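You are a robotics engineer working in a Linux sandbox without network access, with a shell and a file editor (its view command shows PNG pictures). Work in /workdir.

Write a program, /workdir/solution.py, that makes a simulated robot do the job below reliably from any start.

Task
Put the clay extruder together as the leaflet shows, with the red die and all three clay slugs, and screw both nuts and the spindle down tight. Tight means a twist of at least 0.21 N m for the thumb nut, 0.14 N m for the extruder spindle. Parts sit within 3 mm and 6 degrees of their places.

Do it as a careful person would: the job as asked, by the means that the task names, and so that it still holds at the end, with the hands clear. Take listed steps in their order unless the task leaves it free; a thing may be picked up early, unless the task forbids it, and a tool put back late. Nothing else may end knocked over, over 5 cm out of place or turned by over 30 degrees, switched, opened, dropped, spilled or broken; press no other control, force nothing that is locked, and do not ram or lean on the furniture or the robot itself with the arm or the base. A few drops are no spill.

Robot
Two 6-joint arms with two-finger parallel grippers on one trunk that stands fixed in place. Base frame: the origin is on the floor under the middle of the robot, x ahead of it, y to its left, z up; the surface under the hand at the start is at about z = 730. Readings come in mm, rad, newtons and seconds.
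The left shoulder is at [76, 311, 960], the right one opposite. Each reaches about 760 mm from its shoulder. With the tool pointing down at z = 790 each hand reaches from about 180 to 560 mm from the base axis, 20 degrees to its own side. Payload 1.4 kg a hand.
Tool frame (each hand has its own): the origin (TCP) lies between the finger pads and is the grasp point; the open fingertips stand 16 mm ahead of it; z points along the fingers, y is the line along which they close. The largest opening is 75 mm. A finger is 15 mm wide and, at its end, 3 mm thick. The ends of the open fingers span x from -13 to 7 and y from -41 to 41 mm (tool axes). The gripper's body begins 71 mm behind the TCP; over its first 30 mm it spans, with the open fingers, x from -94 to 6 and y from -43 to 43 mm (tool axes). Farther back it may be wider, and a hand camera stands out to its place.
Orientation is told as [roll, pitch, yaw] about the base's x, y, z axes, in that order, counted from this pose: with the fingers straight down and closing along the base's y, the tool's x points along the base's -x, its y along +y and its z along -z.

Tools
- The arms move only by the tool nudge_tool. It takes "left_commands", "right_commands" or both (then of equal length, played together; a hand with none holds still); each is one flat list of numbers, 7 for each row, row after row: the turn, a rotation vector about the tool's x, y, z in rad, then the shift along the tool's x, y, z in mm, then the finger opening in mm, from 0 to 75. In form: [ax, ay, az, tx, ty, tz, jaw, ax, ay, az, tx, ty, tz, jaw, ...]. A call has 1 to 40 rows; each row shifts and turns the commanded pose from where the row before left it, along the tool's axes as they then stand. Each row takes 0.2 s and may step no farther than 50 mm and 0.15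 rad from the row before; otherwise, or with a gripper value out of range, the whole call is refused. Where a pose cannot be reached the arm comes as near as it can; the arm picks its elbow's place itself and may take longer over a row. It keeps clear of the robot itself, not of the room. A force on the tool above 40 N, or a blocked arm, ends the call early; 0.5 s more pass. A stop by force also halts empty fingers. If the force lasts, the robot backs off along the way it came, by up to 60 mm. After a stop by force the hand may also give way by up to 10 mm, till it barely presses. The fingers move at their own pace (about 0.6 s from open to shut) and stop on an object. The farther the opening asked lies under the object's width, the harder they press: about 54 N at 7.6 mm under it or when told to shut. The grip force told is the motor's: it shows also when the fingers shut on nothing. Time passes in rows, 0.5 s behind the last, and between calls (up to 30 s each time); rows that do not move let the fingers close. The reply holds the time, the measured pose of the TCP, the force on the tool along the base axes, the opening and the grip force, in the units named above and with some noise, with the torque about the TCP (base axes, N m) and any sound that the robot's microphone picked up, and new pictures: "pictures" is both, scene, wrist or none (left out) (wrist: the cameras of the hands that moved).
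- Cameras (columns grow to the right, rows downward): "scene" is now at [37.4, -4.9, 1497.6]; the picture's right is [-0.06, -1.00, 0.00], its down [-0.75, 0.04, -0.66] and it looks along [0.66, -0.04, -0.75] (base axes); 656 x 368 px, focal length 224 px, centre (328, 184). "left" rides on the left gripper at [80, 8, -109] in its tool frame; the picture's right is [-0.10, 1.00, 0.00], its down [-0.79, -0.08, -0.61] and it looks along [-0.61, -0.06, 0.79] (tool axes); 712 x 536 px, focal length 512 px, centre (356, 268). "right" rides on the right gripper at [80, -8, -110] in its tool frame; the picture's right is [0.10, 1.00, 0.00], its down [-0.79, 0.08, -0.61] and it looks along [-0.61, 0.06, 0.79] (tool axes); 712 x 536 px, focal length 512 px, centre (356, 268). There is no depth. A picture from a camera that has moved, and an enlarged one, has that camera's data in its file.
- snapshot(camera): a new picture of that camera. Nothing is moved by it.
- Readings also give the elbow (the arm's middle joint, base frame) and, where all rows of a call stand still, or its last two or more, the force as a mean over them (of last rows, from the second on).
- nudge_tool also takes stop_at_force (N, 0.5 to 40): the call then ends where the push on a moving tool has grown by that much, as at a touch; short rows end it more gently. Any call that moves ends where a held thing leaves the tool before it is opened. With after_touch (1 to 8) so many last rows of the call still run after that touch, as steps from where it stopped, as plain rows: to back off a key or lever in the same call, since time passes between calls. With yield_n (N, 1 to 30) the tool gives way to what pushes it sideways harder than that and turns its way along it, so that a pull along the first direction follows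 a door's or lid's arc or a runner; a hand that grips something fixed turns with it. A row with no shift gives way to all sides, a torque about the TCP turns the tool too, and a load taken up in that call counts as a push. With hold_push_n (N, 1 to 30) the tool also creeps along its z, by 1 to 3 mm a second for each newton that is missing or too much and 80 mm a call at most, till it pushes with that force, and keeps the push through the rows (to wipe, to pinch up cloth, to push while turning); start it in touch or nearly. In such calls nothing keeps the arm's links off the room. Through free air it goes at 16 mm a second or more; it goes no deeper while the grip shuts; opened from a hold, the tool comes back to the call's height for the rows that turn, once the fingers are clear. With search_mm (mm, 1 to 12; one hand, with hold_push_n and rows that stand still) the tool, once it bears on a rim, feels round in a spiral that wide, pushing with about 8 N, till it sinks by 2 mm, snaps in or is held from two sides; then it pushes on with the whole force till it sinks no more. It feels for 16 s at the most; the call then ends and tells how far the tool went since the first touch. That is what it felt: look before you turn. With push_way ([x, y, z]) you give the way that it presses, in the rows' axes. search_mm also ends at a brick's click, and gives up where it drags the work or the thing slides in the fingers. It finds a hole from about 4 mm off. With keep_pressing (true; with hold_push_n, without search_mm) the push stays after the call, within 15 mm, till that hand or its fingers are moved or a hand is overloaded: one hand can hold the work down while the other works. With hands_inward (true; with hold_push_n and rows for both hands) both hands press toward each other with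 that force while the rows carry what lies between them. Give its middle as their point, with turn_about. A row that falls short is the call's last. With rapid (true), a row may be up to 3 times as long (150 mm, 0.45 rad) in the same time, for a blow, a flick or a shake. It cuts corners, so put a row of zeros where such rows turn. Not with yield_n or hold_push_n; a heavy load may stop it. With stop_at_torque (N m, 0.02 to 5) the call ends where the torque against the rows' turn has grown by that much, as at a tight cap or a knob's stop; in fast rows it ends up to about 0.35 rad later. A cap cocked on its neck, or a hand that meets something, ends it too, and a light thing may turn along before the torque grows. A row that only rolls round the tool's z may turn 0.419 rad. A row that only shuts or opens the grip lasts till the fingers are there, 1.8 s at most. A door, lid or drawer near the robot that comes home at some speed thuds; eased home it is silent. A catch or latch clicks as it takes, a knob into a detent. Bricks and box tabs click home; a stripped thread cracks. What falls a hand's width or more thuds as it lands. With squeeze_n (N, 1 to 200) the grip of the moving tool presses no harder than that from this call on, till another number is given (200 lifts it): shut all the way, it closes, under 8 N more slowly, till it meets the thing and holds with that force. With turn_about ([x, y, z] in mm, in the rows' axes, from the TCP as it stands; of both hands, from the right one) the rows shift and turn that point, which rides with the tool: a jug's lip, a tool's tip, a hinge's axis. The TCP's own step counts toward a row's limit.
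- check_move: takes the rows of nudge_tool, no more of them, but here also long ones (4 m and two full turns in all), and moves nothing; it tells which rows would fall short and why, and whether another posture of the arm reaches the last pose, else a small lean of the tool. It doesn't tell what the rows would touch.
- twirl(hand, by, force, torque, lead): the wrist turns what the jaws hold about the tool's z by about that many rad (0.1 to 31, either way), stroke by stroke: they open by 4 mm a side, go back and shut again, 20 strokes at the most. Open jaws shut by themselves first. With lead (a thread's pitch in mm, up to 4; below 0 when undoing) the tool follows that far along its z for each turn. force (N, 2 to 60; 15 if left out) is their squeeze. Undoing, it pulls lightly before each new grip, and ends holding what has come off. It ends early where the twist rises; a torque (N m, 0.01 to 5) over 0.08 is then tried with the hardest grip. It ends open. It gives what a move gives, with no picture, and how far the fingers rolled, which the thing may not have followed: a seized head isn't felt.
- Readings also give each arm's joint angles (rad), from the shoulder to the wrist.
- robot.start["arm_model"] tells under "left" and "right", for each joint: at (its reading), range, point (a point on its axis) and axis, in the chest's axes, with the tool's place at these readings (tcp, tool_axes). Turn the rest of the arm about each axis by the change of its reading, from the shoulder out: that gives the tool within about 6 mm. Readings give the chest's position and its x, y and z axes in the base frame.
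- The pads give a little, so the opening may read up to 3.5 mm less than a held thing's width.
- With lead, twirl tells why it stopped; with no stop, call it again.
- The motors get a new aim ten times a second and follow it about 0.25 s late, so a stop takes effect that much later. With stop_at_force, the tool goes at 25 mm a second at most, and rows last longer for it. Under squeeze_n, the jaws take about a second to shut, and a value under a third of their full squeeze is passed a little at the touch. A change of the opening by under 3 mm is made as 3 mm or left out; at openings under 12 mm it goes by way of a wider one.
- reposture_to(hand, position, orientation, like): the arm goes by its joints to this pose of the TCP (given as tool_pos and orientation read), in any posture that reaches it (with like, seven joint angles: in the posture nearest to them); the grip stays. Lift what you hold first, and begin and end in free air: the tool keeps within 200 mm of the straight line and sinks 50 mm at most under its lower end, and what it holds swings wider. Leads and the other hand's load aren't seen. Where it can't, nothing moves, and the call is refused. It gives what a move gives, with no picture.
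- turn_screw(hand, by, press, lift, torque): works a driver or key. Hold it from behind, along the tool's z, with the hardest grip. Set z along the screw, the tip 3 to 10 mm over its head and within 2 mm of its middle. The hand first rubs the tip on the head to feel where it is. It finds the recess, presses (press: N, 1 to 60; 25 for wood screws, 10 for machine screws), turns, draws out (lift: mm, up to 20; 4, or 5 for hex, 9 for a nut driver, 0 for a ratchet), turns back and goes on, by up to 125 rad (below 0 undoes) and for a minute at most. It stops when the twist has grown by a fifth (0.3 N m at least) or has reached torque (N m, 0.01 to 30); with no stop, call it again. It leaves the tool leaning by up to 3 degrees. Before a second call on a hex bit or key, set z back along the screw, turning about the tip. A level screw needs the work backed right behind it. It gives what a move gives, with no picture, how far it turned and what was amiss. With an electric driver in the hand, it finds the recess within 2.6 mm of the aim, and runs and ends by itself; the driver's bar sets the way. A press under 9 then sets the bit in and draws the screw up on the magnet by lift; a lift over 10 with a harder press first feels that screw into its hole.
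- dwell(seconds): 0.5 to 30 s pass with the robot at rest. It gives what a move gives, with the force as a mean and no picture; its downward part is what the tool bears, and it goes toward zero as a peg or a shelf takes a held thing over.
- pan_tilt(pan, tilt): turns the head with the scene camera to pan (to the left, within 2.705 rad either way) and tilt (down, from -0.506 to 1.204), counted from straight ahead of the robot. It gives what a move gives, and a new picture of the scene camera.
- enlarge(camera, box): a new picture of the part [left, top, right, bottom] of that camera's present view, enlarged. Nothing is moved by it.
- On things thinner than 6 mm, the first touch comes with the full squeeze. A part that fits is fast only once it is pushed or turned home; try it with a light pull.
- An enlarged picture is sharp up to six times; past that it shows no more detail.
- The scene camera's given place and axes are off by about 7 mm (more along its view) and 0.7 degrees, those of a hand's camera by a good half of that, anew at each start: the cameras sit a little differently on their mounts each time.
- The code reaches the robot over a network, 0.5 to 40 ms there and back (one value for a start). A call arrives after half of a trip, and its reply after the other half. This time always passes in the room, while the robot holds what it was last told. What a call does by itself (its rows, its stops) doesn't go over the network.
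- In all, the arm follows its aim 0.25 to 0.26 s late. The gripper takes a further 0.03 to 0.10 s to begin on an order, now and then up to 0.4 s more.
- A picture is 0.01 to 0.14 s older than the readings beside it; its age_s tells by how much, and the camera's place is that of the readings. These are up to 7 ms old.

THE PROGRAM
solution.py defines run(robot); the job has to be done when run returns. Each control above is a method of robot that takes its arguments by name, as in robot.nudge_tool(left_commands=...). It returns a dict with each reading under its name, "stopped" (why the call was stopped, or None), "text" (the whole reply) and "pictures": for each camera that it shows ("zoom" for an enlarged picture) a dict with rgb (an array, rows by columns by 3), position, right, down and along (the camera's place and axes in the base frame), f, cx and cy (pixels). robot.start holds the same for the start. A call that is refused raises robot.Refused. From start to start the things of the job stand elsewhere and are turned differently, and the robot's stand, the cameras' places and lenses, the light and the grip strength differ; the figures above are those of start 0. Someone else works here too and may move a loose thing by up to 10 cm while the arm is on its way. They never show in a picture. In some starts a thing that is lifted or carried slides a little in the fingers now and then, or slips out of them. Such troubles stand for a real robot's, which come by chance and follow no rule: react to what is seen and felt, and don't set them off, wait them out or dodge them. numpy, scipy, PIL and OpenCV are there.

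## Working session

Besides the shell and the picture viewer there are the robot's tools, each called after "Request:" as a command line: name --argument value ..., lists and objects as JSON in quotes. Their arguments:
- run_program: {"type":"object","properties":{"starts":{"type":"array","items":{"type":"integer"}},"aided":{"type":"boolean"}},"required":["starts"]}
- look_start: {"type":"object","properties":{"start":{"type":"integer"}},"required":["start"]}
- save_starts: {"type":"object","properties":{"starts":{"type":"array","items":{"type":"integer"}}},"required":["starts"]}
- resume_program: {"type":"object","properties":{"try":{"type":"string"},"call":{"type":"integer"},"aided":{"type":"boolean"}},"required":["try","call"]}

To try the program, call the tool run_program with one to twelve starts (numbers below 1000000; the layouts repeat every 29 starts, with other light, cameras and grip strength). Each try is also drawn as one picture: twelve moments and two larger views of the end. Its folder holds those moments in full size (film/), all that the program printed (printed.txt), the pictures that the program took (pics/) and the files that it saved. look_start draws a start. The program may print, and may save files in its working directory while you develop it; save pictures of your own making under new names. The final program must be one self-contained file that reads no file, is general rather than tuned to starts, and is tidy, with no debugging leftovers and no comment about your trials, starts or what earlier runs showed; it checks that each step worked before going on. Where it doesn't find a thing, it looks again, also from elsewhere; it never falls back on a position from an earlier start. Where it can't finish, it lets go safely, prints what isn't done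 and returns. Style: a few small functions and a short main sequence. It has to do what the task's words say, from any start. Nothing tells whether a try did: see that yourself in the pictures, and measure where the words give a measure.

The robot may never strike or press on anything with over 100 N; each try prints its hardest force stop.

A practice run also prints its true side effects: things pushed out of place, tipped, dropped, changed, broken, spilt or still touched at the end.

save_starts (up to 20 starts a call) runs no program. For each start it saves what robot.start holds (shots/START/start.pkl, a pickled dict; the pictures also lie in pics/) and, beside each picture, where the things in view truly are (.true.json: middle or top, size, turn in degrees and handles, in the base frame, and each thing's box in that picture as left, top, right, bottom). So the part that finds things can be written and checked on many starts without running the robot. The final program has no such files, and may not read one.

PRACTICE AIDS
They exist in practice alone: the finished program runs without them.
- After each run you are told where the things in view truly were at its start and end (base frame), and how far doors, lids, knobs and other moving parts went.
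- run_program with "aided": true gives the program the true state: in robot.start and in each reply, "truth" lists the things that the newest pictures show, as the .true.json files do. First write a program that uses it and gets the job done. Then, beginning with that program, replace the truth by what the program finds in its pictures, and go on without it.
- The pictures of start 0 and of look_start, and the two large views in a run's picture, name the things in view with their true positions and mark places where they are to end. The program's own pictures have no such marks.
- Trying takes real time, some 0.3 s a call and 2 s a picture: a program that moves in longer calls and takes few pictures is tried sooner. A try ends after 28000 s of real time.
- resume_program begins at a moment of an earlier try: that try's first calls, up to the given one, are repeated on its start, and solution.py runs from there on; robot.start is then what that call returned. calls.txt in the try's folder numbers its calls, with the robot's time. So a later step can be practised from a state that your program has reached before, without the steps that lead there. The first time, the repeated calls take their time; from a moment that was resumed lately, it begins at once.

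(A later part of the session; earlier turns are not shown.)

View /tmp/m.png

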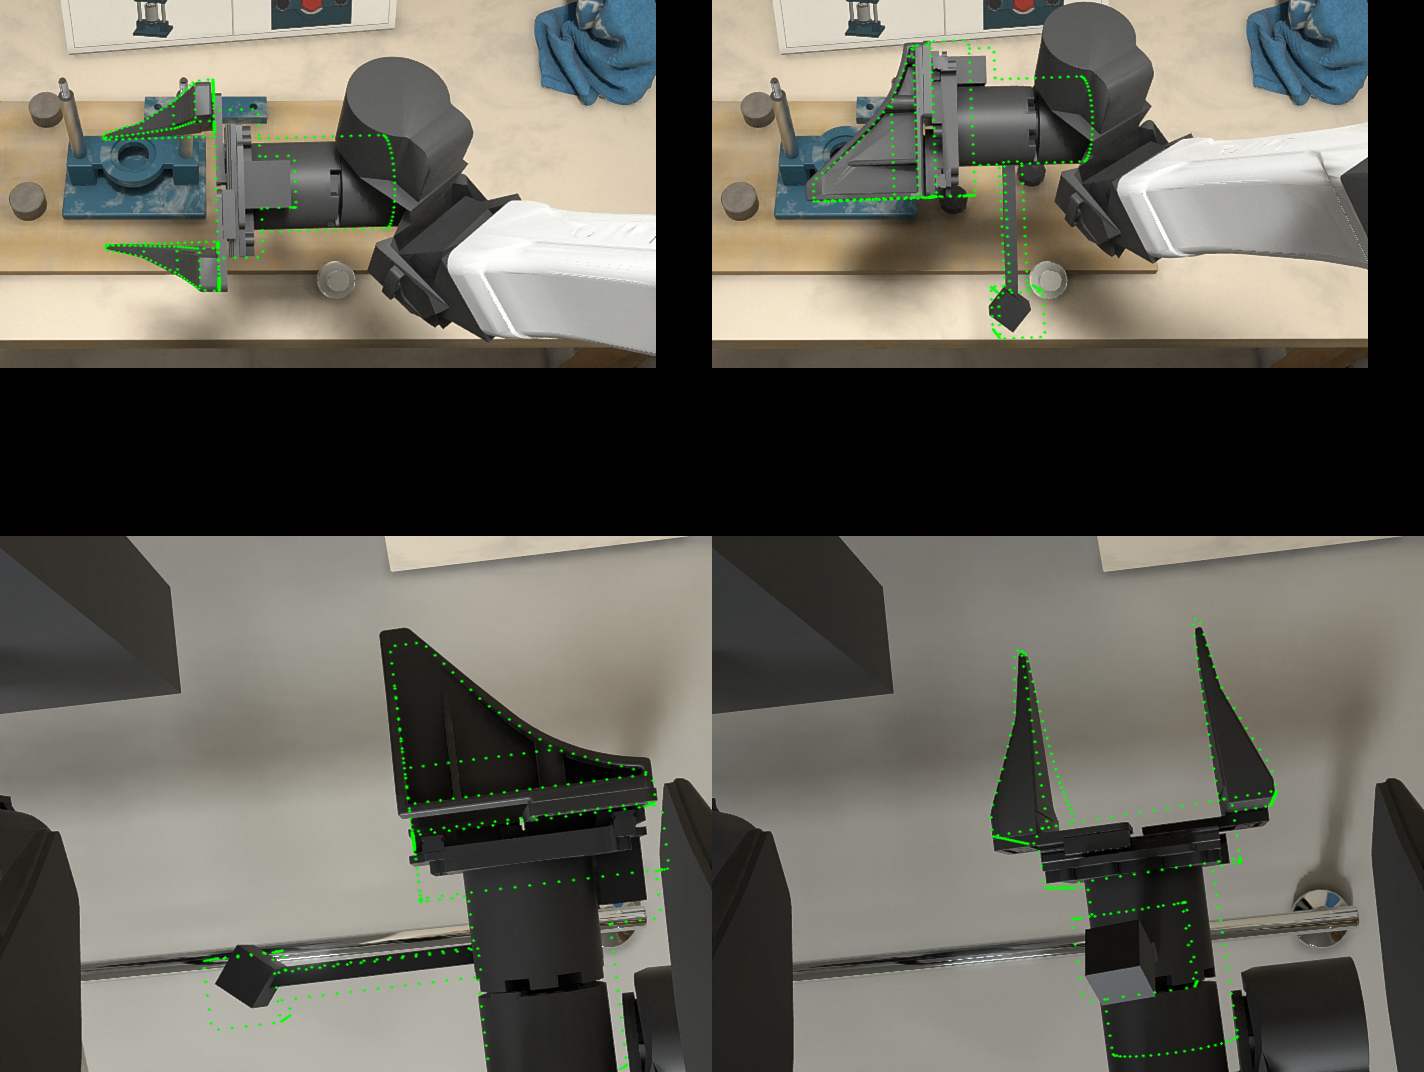

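```bash
cd /workdir && ls -la . src tools old runs && cat src/geom.py
```

```text
.:
total 44
drwxr-xr-x  9 agent agent 4096 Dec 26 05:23 .
drwxr-xr-x 22 root  root  4096 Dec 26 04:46 ..
drwxr-xr-x  2 agent agent 4096 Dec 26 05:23 old
drwxr-xr-x  2 agent agent 4096 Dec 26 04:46 pics
drwxr-xr-x 12 agent agent 4096 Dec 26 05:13 runs
drwxr-xr-x 31 agent agent 4096 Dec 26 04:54 shots
-rw-r--r--  1 agent agent 5193 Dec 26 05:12 solution.py
drwxr-xr-x  2 agent agent 4096 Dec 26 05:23 src
drwxr-xr-x  3 agent agent 4096 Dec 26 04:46 start0
drwxr-xr-x  2 agent agent 4096 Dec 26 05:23 tools

old:
total 36
drwxr-xr-x 2 agent agent 4096 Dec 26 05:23 .
drwxr-xr-x 9 agent agent 4096 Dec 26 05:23 ..
-rw-r--r-- 1 agent agent 1791 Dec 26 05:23 dev0.py
-rw-r--r-- 1 agent agent 5446 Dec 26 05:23 geom.py
-rw-r--r-- 1 agent agent 1827 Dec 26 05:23 kin0.py
-rw-r--r-- 1 agent agent 1954 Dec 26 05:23 shapes_dev.py
-rw-r--r-- 1 agent agent 6976 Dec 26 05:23 vis0.py

runs:
total 48
drwxr-xr-x 12 agent agent 4096 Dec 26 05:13 .
drwxr-xr-x  9 agent agent 4096 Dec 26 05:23 ..
drwxr-xr-x  4 agent agent 4096 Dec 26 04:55 003_start0
drwxr-xr-x  4 agent agent 4096 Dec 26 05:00 004_start0
drwxr-xr-x  4 agent agent 4096 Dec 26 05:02 005_start0
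drwxr-xr-x  4 agent agent 4096 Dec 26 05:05 006_start0
drwxr-xr-x  4 agent agent 4096 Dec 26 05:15 007_start0
drwxr-xr-x  4 agent agent 4096 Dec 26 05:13 007_start10
drwxr-xr-x  4 agent agent 4096 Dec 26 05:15 007_start14
drwxr-xr-x  4 agent agent 4096 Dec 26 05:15 007_start22
drwxr-xr-x  4 agent agent 4096 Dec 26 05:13 007_start28
drwxr-xr-x  4 agent agent 4096 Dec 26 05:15 007_start7

src:
total 32
drwxr-xr-x 2 agent agent 4096 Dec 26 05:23 .
drwxr-xr-x 9 agent agent 4096 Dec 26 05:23 ..
-rw-r--r-- 1 agent agent 9989 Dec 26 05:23 geom.py
-rw-r--r-- 1 agent agent 9206 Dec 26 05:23 vision.py

tools:
total 160
drwxr-xr-x 2 agent agent  4096 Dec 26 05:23 .
drwxr-xr-x 9 agent agent  4096 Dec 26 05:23 ..
-rw-r--r-- 1 agent agent  1530 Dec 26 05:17 P.pkl
-rw-r--r-- 1 agent agent   800 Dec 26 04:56 allscenes.py
-rw-r--r-- 1 agent agent 37858 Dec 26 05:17 cal_0.pkl
-rw-r--r-- 1 agent agent 63050 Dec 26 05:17 cal_14.pkl
-rw-r--r-- 1 agent agent  1732 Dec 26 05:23 calib_data.py
-rw-r--r-- 1 agent agent  1124 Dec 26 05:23 dims.py
-rw-r--r-- 1 agent agent  4910 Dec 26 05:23 dims2.py
-rw-r--r-- 1 agent agent   987 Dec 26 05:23 dv.py
-rw-r--r-- 1 agent agent  1701 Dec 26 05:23 errmodel.py
-rw-r--r-- 1 agent agent  2574 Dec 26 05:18 errmodel2.py
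-rw-r--r-- 1 agent agent  2516 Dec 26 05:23 fingers.py
-rw-r--r-- 1 agent agent   480 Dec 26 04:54 ls_truth.py
-rw-r--r-- 1 agent agent   593 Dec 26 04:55 mont.py
import itertools

import cv2
import numpy as np
from scipy.optimize import least_squares
from scipy.spatial import ConvexHull
from scipy.spatial.transform import Rotation

X, Y, Z = np.eye(3)
DEG = np.pi / 180


class Trouble(Exception):
    """A step did not work."""


# ---------------------------------------------------------------- poses (4 x 4 matrices; mm, rad)

def norm(v):
    return np.linalg.norm(v, axis=-1)


def unit(v):
    return v / np.maximum(norm(v), 1e-9)[..., None]


def rot(vector):
    return Rotation.from_rotvec(vector).as_matrix()


def rotvec(matrix):
    return Rotation.from_matrix(matrix).as_rotvec()


def pose(place=(0, 0, 0), axes=np.eye(3)):
    """One pose, or a stack of them from stacks of places and axes."""
    T = np.zeros(np.broadcast_shapes(np.shape(place)[:-1], np.shape(axes)[:-2]) + (4, 4))
    T[..., :3, :3], T[..., :3, 3], T[..., 3, 3] = axes, place, 1
    return T


def inv(T):
    return np.linalg.inv(T)


def apply(T, points):
    if T.ndim == 2:
        return np.asarray(points) @ T[:3, :3].T + T[:3, 3]
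    return points @ T[..., :3, :3].swapaxes(-1, -2) + T[..., None, :3, 3]


def shifted(T, by):
    return pose(by) @ T


def motion(step, pivot):
    """The motion that turns by step[3:] about the pivot and shifts by step[:3]."""
    R = rot(step[..., 3:])
    return pose(pivot + step[..., :3] - R @ pivot, R)


def gap(A, B):
    """The shift and the turn that take pose A to pose B."""
    return np.r_[B[:3, 3] - A[:3, 3], rotvec(B[:3, :3] @ A[:3, :3].T)]


def between(A, B, share):
    return motion(np.multiply.outer(share, gap(A, B)), A[:3, 3]) @ A


def swing(a, b):
    """The shortest turn that takes direction a to direction b."""
    return rot(unit(np.cross(a, b)) * np.arccos(np.clip(unit(a) @ unit(b), -1, 1)))


def spin(angle):
    return pose(axes=rot(np.multiply.outer(angle, Z)))


def tilt(T):
    return np.arccos(np.clip(T[2, 2], -1, 1))


def heading(v):
    return np.arctan2(v[..., 1], v[..., 0])


# ---------------------------------------------------------------- shapes

class Solid:
    """An upright box (size is a pair) or cylinder (size is its diameter), with bevels and a bore."""

    def __init__(self, size, low, high, x=0.0, y=0.0, bevel=(0, 0), bore=0.0, mouth=0.0):
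        self.half, self.low, self.high, self.middle = np.array(size) / 2, low, high, np.array([x, y])
        self.bevel, self.bore, self.mouth = bevel, bore / 2, mouth

    def distance(self, p):
        x, y = p[..., 0] - self.middle[0], p[..., 1] - self.middle[1]
        r = np.hypot(x, y)
        side = np.maximum(abs(x) - self.half[0], abs(y) - self.half[1]) if self.half.ndim else r - self.half
        below, above = self.low - p[..., 2], p[..., 2] - self.high
        d = np.maximum(np.maximum(side, below), above)
        d = np.maximum(d, (side + np.maximum(below + self.bevel[0], above + self.bevel[1])) * 0.7071)
        if self.bore:
            d = np.maximum(d, np.maximum(self.bore - r, (self.bore + self.mouth - r + above) * 0.7071))
        return d

    def ring(self, half, inset, z):
        if np.ndim(half):
            corners = np.array([[1, 1], [-1, 1], [-1, -1], [1, -1]])
        else:
            a = np.linspace(0, 2 * np.pi, 48 if half > 9 else 24, endpoint=False)
            corners = np.c_[np.cos(a), np.sin(a)]
        return np.insert(self.middle + (half - inset) * corners, 2, z, axis=1)

    def edges(self):
        """For each edge: its two ends and the normals of the two faces that meet there."""
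        under, over = self.bevel
        walls = [(self.half, 1, [(under, self.low), (0, self.low + under), (0, self.high - over), (over, self.high)])]
        if self.bore:
            walls.append((self.bore, -1, [(-self.mouth, self.high), (0, self.high - self.mouth), (0, self.low)]))
        rows = []
        for half, way, profile in walls:
            rings = np.array([self.ring(half, inset, z) for inset, z in dict.fromkeys(profile)])
            after = np.roll(rings, -1, axis=1)
            faces = unit(np.cross(after[:-1] - rings[:-1], rings[1:] - rings[:-1]))
            lid = np.broadcast_to(way * Z, rings[:1].shape)
            rows.append(np.stack([rings, after, np.r_[-lid, faces], np.r_[faces, lid]], 2))
            if way > 0:
                rows.append(np.stack([rings[:-1], rings[1:], np.roll(faces, 1, axis=1), faces], 2))
        return np.concatenate([r.reshape(-1, 4, 3) for r in rows])


class Hull:
    """The convex solid round some corner points."""

    def __init__(self, corners):
        self.hull = ConvexHull(corners)
        self.planes = np.unique(self.hull.equations.round(5), axis=0)

    def distance(self, p):
        return (p @ self.planes[:, :3].T + self.planes[:, 3]).max(-1)

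    def edges(self):
        h = self.hull
        return np.array([[*h.points[np.delete(h.simplices[i], k)], h.equations[i, :3], h.equations[j, :3]]
                         for i, around in enumerate(h.neighbors) for k, j in enumerate(around)
                         if i < j and h.equations[i, :3] @ h.equations[j, :3] < 0.9999])


class Shape:
    """Solids joined into one body, with sample points along its edges."""

    def __init__(self, *solids, spacing=3.0, shaded=0.0):
        """Edges lower than shaded drown in the shadow of a body that stands on something."""
        self.solids, self.shaded = solids, shaded
        edges = np.concatenate([s.edges() for s in solids])
        length = norm(edges[:, 1] - edges[:, 0])
        count = np.maximum(np.round(length / spacing).astype(int), 1)
        along = np.concatenate([(np.arange(n) + 0.5) / n for n in count])[:, None]
        a, b, face1, face2 = np.repeat(edges, count, axis=0).transpose(1, 0, 2)
        points = a + along * (b - a)
        bare = np.minimum(self.distance(points + 0.4 * face1 - 0.1 * face2),
                          self.distance(points + 0.4 * face2 - 0.1 * face1)) > 0
        self.points, self.tangents, self.face1, self.face2, self.lengths = (
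            v[bare] for v in (points, unit(b - a), face1, face2, np.repeat(length / count, count)))
        self.sharp = (self.face1 * self.face2).sum(1) < 0.3
        self.middle = (points.min(0) + points.max(0)) / 2
        self.radius = norm(points - self.middle).max()
        self.skin = self.points[np.unique(np.round(self.points / 7), axis=0, return_index=True)[1]]

    def distance(self, p):
        return np.min([s.distance(p) for s in self.solids], axis=0)

    def hides(self, points, eye, depth=0.15):
        """Which points lie behind this body as seen from the eye (all in its own axes)."""
        ray = unit(eye - points)
        nearest = ((self.middle - points) * ray).sum(1)
        miss = norm(points + nearest[:, None] * ray - self.middle)
        t, end = np.maximum(nearest - self.radius, 0), np.minimum(nearest + self.radius, norm(eye - points) - 20)
        hidden = np.zeros(len(points), bool)
        live = np.flatnonzero((miss < self.radius) & (t < end))
        while len(live):
            d = self.distance(points[live] + t[live, None] * ray[live])
            hidden[live] = d < -depth
            t[live] += np.maximum(d, 1.0)
            live = live[~hidden[live] & (t[live] < end[live])]
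        return hidden


class Thing:
    """A shape at a pose."""

    def __init__(self, kind, T, shape=None, resting=True):
        self.kind, self.pose, self.shape, self.resting = kind, T, shape or SHAPES[kind], resting

    def at(self, T):
        return Thing(self.kind, T, self.shape, self.resting)

    @property
    def middle(self):
        return apply(self.pose, self.shape.middle)

    @property
    def skin(self):
        return apply(self.pose, self.shape.skin)

    def distance(self, points):
        return self.shape.distance(apply(inv(self.pose), points))

    def hides(self, points, eye, depth=0.15):
        back = inv(self.pose)
        return self.shape.hides(apply(back, points), apply(back, eye), depth)


# ---------------------------------------------------------------- the parts and the robot's hand

TABLE_Z = 730.0
BOARD_THICKNESS = 12.0
POST_X = 56.0
SHOULDER_Z, POST_Z = 159.0, 183.0


def stand_half(side):
    x = side * POST_X
    return [Solid((27.4, 30.2), 11.8, 54.5, x), Solid((16, 25.6), 44.7, 54.5, side * 38),
            Solid(14.8, 54.5, SHOULDER_Z, x), Solid(7.6, SHOULDER_Z, POST_Z, x, bevel=(0, 1))]


SHAPES = {
    "board": Shape(Solid((660, 220), 0, BOARD_THICKNESS), spacing=8, shaded=1),
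    "holder": Shape(Solid(44, 0, 34, bore=13.5, mouth=1.5), shaded=1),
    "stand": Shape(Solid((155, 102.5), 0, 11.8), Solid(70, 44, 52, bore=33.8), Solid(70, 52, 56, bore=47.2, mouth=1),
                   *stand_half(-1), *stand_half(1), shaded=3),
    "die": Shape(Solid(46, 0, 14, bevel=(1.2, 1.2)), shaded=2),
    "barrel": Shape(Solid(55, 0, 10, bore=47), Solid(55, 10, 84, bore=39.8, mouth=2), shaded=2),
    "slug": Shape(Solid(38, 0, 22, bevel=(1, 1)), shaded=2),
    "piston": Shape(Solid(39, 0, 9, bevel=(1, 1)), Solid(22, 9, 23, bevel=(0, 1)), shaded=0),
    "yoke": Shape(Solid((48, 30), 0, 13.5), *(Solid((48, 30), 0, 13.5, x) for x in (-48, 48)),
                  Solid(25.6, 13.5, 19.6, bore=11.9, mouth=1), shaded=1),
    "nut": Shape(Solid(19.8, 0, 4.5), Solid(29, 4.5, 19, bevel=(1.1, 2)), shaded=4),
    "spindle": Shape(Solid(9.3, 0, 15, bevel=(1, 0)), Solid(11.6, 15, 83), Solid(44, 83, 101, bevel=(2, 2))),
}

FINGER_SECTIONS = [(16, -6, 3), (-12.6, -28, 7.4), (-36, -53, 17), (-51, -88, 24), (-62, -88, 25)]  # z, far x, thickness


def finger(side):
    return Shape(*(Hull([(x, side * y, z) for z, far, thick in pair for x in (far, 7.2) for y in (0, thick)])
                   for pair in zip(FINGER_SECTIONS, FINGER_SECTIONS[1:])), spacing=5)


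FINGERS = {side: finger(side) for side in (-1, 1)}
PALM = Shape(Solid((101, 86), -88, -62, -43.5), Solid((24, 30), -108, -88, -82), Solid(60, -170, -88, -44), spacing=6)
CAMERA = Shape(Solid((30, 40), -133, -103, 88), Solid((90, 26), -124, -112, 30), spacing=6)
```

```bash
cd /workdir && cat src/vision.py && cat old/kin0.py && cat old/dev0.py
```

```text
from geom import *


# ---------------------------------------------------------------- fitting shapes to pictures

class View:
    """A picture with its camera's pose and the robot's parts that stand in it."""

    def __init__(self, picture, camera=None, blockers=()):
        self.rgb, self.f = picture["rgb"], picture["f"]
        self.centre = np.array([picture["cx"], picture["cy"]]) - 0.5
        self.pose, self.blockers = told_pose(picture) if camera is None else camera, list(blockers)
        log = np.log(self.rgb.astype(np.float32) + 14)
        light = log.mean(2)
        self.colours = np.dstack([light, 1.6 * (log[..., 0] - log[..., 2]), 3 * (log[..., 1] - light)])
        self.colours = cv2.GaussianBlur(self.colours, (0, 0), 0.8)
        self.edge_maps = {}

    @property
    def eye(self):
        return self.pose[:3, 3]

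    def project(self, points):
        q = apply(inv(self.pose), points)
        return self.f * q[..., :2] / np.maximum(q[..., 2:], 1) + self.centre

    def frames(self, points, border=3):
        pixels = self.project(points)
        return ((pixels >= border) & (pixels < np.array(self.rgb.shape[1::-1]) - border)).all(-1)

    def edge_map(self, blur):
        """Each pixel's edge strength (0 to 1), as a vector at twice the angle of the edge's normal."""
        if blur not in self.edge_maps:
            image = cv2.GaussianBlur(self.colours, (0, 0), 0.5 * blur)
            gx, gy = (cv2.Sobel(image, cv2.CV_32F, *d) * (0.09 * blur) for d in ((1, 0), (0, 1)))
            xx, xy, yy = ((a * b) @ np.ones(3, np.float32) for a, b in ((gx, gx), (gx, gy), (gy, gy)))
            field = np.dstack([xx - yy, 2 * xy]) / (xx + yy + 0.001)[..., None]
            self.edge_maps[blur] = cv2.GaussianBlur(field, (0, 0), 0.6 * blur)
        return self.edge_maps[blur]


def told_pose(picture):
    return pose(picture["position"], rot(rotvec(np.c_[picture["right"], picture["down"], picture["along"]])))


def lookup(image, pixels, border=cv2.BORDER_CONSTANT):
    return cv2.remap(image, pixels.astype(np.float32), None, cv2.INTER_LINEAR, borderMode=border)


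def unhidden(points, eye, things, depth=0.15):
    seen = np.ones(len(points), bool)
    for thing in things:
        seen[seen] = ~thing.hides(points[seen], eye, depth)
    return seen


def outline(thing, eye):
    """The edges of a thing that face the eye: points, directions and weights."""
    shape, T = thing.shape, thing.pose
    sight = apply(inv(T), eye) - shape.points
    front1, front2 = (sight * shape.face1).sum(1) > 0, (sight * shape.face2).sum(1) > 0
    weights = shape.lengths * np.where(front1 != front2, 1.0, 0.4 * (front1 & shape.sharp))
    if thing.resting:
        weights = weights * np.where(shape.points[:, 2] < shape.shaded, 0.1, 1.0)
    i = np.flatnonzero(weights)
    return apply(T, shape.points[i]), shape.tangents[i] @ T[:3, :3].T, weights[i]


def visible_edges(view, things, others):
    points, tangents, weights = (np.concatenate(v) for v in zip(*(outline(t, view.eye) for t in things)))
    seen = view.frames(points)
    seen[seen] = unhidden(points[seen], view.eye, things)
    seen[seen] = unhidden(points[seen], view.eye, others)
    seen[seen] = unhidden(points[seen], view.eye, view.blockers, depth=-0.1)
    return points[seen], tangents[seen], weights[seen]


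def edge_normals(view, points, tangents):
    along = unit(view.project(points + 0.5 * tangents) - view.project(points))
    return np.stack([-along[..., 1], along[..., 0]], -1)


def edge_support(view, points, normals, blur):
    """For stacks of edge points: how strong an edge of the right direction the picture has at each."""
    doubled = np.stack([normals[..., 0] ** 2 - normals[..., 1] ** 2, 2 * normals[..., 0] * normals[..., 1]], -1)
    return (lookup(view.edge_map(blur), view.project(points)) * doubled).sum(-1)


def nearest_edges(view, points, normals, reach):
    """How far along its normal each point's best edge lies (pixels), and how clear that edge is (0 to 1)."""
    steps = np.arange(-reach - 1, reach + 1.01, 0.5)
    across = view.project(points)[:, None] + steps[:, None] * normals[:, None]
    along = normals[:, None, ::-1] * [1.5, -1.5]
    profile = sum(lookup(view.colours, across + k * along, cv2.BORDER_REPLICATE) for k in (-1, 0, 1)) / 3
    slope = norm(profile[:, 2:] - profile[:, :-2])
    before, here, after = slope[:, :-2], slope[:, 1:-1], slope[:, 2:]
    merit = ((here >= before) & (here >= after)) * np.sqrt(here) * np.exp(-(steps[2:-2] / reach) ** 2)
    best = np.arange(len(points)), merit.argmax(1)
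    fine = 0.25 * (before - after)[best] / np.minimum((before - 2 * here + after)[best], -1e-6)
    return steps[2:-2][best[1]] + np.clip(fine, -0.25, 0.25), np.minimum(here[best] / 0.05, 1) * (merit[best] > 0)


def rough_guesses(edges, spread, pivot, count=3):
    """A random search for the motions (in units of the spread) that best lay the edges on the pictures."""
    rng, samples, sways = np.random.default_rng(0), [], []
    for view, (points, tangents, weights) in edges:
        i = rng.choice(len(points), 160, p=weights / weights.sum())
        normals = edge_normals(view, points[i], tangents[i])
        samples.append((view, points[i], normals, np.sqrt(weights.sum())))
        sways.append(edge_slopes(view, points[i], normals, pivot) @ spread)
    sways = np.concatenate(sways)
    stiffness = sways.T @ sways / len(sways)
    guesses = rng.normal(size=(4000, 6)) * 1.2
    for blur in [b for b in (10, 6, 6, 4, 4, 2.5, 2.5) if b < 3 + np.sqrt(np.trace(stiffness))]:
        moves = motion(guesses @ spread.T, pivot)
        merit = sum(share * edge_support(view, apply(moves, points), normals, blur).mean(1)
                    for view, points, normals, share in samples) / sum(s[3] for s in samples)
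        ranked = guesses[np.argsort(0.004 * (guesses ** 2).sum(1) - merit)[:400]]
        best = []
        while len(ranked) and len(best) < 25:
            best.append(ranked[0])
            ranked = ranked[(((ranked - ranked[0]) @ stiffness) * (ranked - ranked[0])).sum(1) > (0.4 * blur) ** 2]
        scatter = np.linalg.cholesky(np.linalg.inv(stiffness / (0.3 * blur) ** 2 + 4 * np.eye(6)))
        guesses = np.r_[best, np.repeat(best, 40, axis=0) + rng.normal(size=(40 * len(best), 6)) @ scatter.T]
    return best[:count]


def edge_slopes(view, points, normals, pivot):
    """Pixels that each edge point moves along its normal, for each mm and rad of a motion."""
    q = apply(inv(view.pose), points)
    slope = np.c_[normals, -(normals * q[:, :2]).sum(1) / q[:, 2]] * view.f / q[:, 2:] @ view.pose[:3, :3].T
    return np.c_[slope, np.cross(points - pivot, slope)]


def polish(edges, spread, pivot, guess, reaches):
    """Robust least squares on the edges near a guess. Gives the better guess and the share of edges that fit."""
    for reach in reaches:
        move, rows = motion(spread @ guess, pivot), []
        for view, (points, tangents, weights) in edges:
            points = apply(move, points)
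            normals = edge_normals(view, points, tangents @ move[:3, :3].T)
            noise = np.hypot(0.45, 0.2 * view.f / norm(points - view.eye))
            offsets, clear = nearest_edges(view, points, normals, np.ceil(reach * noise.mean()))
            rows.append((edge_slopes(view, points, normals, pivot) @ spread / noise[:, None], offsets / noise, clear, weights))
        slopes, offsets, clear, weights = (np.concatenate(v) for v in zip(*rows))
        step = np.zeros(6)
        for _ in range(4):
            trust = weights / 10 * clear / (1 + ((offsets - slopes @ step) / (0.4 * reach)) ** 2) ** 2
            step = np.linalg.solve(slopes.T @ (slopes * trust[:, None]) + np.eye(6), slopes.T @ (trust * offsets) - guess)
        guess = guess + step
    return guess, np.average(clear * np.exp(-0.25 * (offsets - slopes @ step) ** 2), weights=weights)


def fit(views, things, spread, others=(), pivot=None, edges_of=visible_edges):
    """The motion that lays the things' edges on the pictures, and the share of those edges that then fit.

    The spread tells how large a motion is likely: mm along and rad about x, y, z, or a matrix of such columns.
    """
    spread = np.diag(spread) if np.ndim(spread) == 1 else spread
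    pivot = things[0].middle if pivot is None else pivot

    def edges_at(guess):
        move = motion(spread @ guess, pivot)
        found = [(v, edges_of(v, [t.at(move @ t.pose) for t in things], others)) for v in views]
        return [(v, (apply(inv(move), p), d @ move[:3, :3], w)) for v, (p, d, w) in found if w.sum() > 15]

    edges = edges_at(np.zeros(6))
    if not edges:
        return np.eye(4), 0.0
    tries = [polish(edges, spread, pivot, guess, (6, 4)) for guess in [np.zeros(6)] + rough_guesses(edges, spread, pivot)]
    guess = max(tries, key=lambda t: t[1] - 0.004 * t[0] @ t[0])[0]
    guess, score = polish(edges_at(guess) or edges, spread, pivot, guess, (5, 4, 3, 3))
    return motion(spread @ guess, pivot), score


def spread_of(shift, turn, axes=np.eye(3)):
    """A spread from mm along and degrees about the given axes."""
    return np.kron(np.eye(2), axes) * np.r_[np.broadcast_to(shift, 3), np.broadcast_to(turn, 3) * DEG]
import numpy as np
from scipy.spatial.transform import Rotation as Rot
LO=np.array([-2.583,-1.536,0.035,-1.536,0.035,-2.059]);HI=np.array([3.019,2.059,3.054,1.536,3.107,2.059])
SIDE={'left':1,'right':-1}
def Rx(a):c,s=np.cos(a),np.sin(a);return np.array([[1,0,0],[0,c,-s],[0,s,c]])
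def Ry(a):c,s=np.cos(a),np.sin(a);return np.array([[c,0,s],[0,1,0],[-s,0,c]])
def Rz(a):c,s=np.cos(a),np.sin(a);return np.array([[c,-s,0],[s,c,0],[0,0,1]])
DOWN=np.diag([-1.,1,-1])
def canon(h,q):
    q=np.delete(np.array(q,float),2)
    if h=='left': q[0]*=-1;q[4]=np.pi-q[4];q[5]*=-1
    return q
def fk(h,q,full=False):
    p=np.array([60.,300*SIDE[h],960]);P=[p];R=Rz(q[0]);A=[R[:,2]];Rs=[R]
    p=p+R@[20,0,0];P.append(p);A.append(R[:,1]);R=R@Ry(q[1]);Rs.append(R)
    p=p+R@[0,0,264];P.append(p);A.append(R[:,1]);R=R@Ry(q[2]-np.pi/2);Rs.append(R)
    p=p+R@[245,0,60];P.append(p);A.append(R[:,1]);R=R@Ry(q[3]-np.pi/2);Rs.append(R)
    p=p+R@[0,0,-74];P.append(p);A.append(-R[:,0]);R=R@Rx(np.pi/2-q[4]);Rs.append(R)
    P.append(p);A.append(-R[:,2]);R=R@Rz(-q[5]);Rs.append(R)
    T=np.eye(4);T[:3,:3]=R@DOWN;T[:3,3]=p+R@[-44,0,-166.3]
    return (T,np.array(P),np.array(A),Rs) if full else T
def ik(h,T):
    W=T[:3,3]-T[:3,:3]@[44,0,166.3]-[60,300*SIDE[h],960]
    q0=np.arctan2(W[1],W[0])
    M=Rz(-q0)@T[:3,:3]@DOWN
    phi=np.arctan2(M[0,2],M[2,2]);b=np.arcsin(np.clip(-M[1,2],-1,1));c=np.arctan2(M[1,0],M[1,1])
    r=np.hypot(W[0],W[1])-20+74*np.sin(phi);z=W[2]+74*np.cos(phi)
    L=np.hypot(245,60);d=np.hypot(r,z)
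    if d>264+L: return None
    q1=np.arctan2(r,z)-np.arccos((264**2+d*d-L*L)/(2*264*d))
    q2=np.arccos((d*d-264**2-L*L)/(2*264*L))+np.arctan2(60,245)
    return np.array([q0,q1,q2,phi+np.pi-q1-q2,np.pi/2-b,-c])
def margin(h,T):
    q=ik(h,T)
    return -9 if q is None else min((q-LO).min(),(HI-q).min(),q[2]-0.24)
import numpy as np, pickle, time
from scipy.spatial.transform import Rotation as Rot
np.set_printoptions(suppress=True,precision=2,linewidth=200)
DOWN=np.diag([-1.,1,-1])
def pose_of(r,h):
    T=np.eye(4);T[:3,:3]=Rot.from_euler('xyz',r[h+'_orientation']).as_matrix()@DOWN;T[:3,3]=r[h+'_tool_pos'];return T
def mk(p,yaw=0,pitch=0,roll=0):
    T=np.eye(4);T[:3,:3]=Rot.from_euler('xyz',[roll,-pitch,yaw],degrees=True).as_matrix()@DOWN;T[:3,3]=p;return T
def rows(A,B,jaw,step=40,ang=0.14):
    rv=Rot.from_matrix(A[:3,:3].T@B[:3,:3]).as_rotvec();d=B[:3,3]-A[:3,3]
    n=int(max(1,np.ceil(np.linalg.norm(d)/step),np.ceil(np.linalg.norm(rv)/ang)))
    out=[];R=A[:3,:3]
    for i in range(n):
        out+=list(rv/n)+list(R.T@d/n)+[jaw]
        R=R@Rot.from_rotvec(rv/n).as_matrix()
    return [float(v) for v in out]
LOG=[]
class Bot:
    def __init__(s,robot):
        s.robot=robot;s.r=robot.start;s.cmd={h:pose_of(s.r,h) for h in('left','right')};s.jaw={h:s.r[h+'_opening'] for h in s.cmd}
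    def call(s,name,**k):
        t=time.time();r=getattr(s.robot,name)(**k)
        LOG.append((name,k,{a:(b if a!='pictures' else {c:{x:y for x,y in p.items() if x!='rgb'} for c,p in b.items()}) for a,b in r.items()},time.time()-t))
        if 'left_tool_pos' in r: s.r=r
        return r
    def move(s,h,T,jaw=None,step=40,**k):
        if jaw is not None: s.jaw[h]=jaw
        r=s.call('nudge_tool',**{h+'_commands':rows(s.cmd[h],T,s.jaw[h],step)},**k)
        s.cmd[h]=T.copy()
        M=pose_of(r,h)
        print(h,'t',r['clock'],'to',T[:3,3],'err',M[:3,3]-T[:3,3],np.degrees(Rot.from_matrix(M[:3,:3]@T[:3,:3].T).as_rotvec()),'F',r[h+'_wrist_force'],r[h+'_wrist_torque'],r[h+'_opening'],r['stopped'],'%.1fs'%LOG[-1][3])
        return r
    def save(s): pickle.dump(LOG,open('log.pkl','wb'))
```

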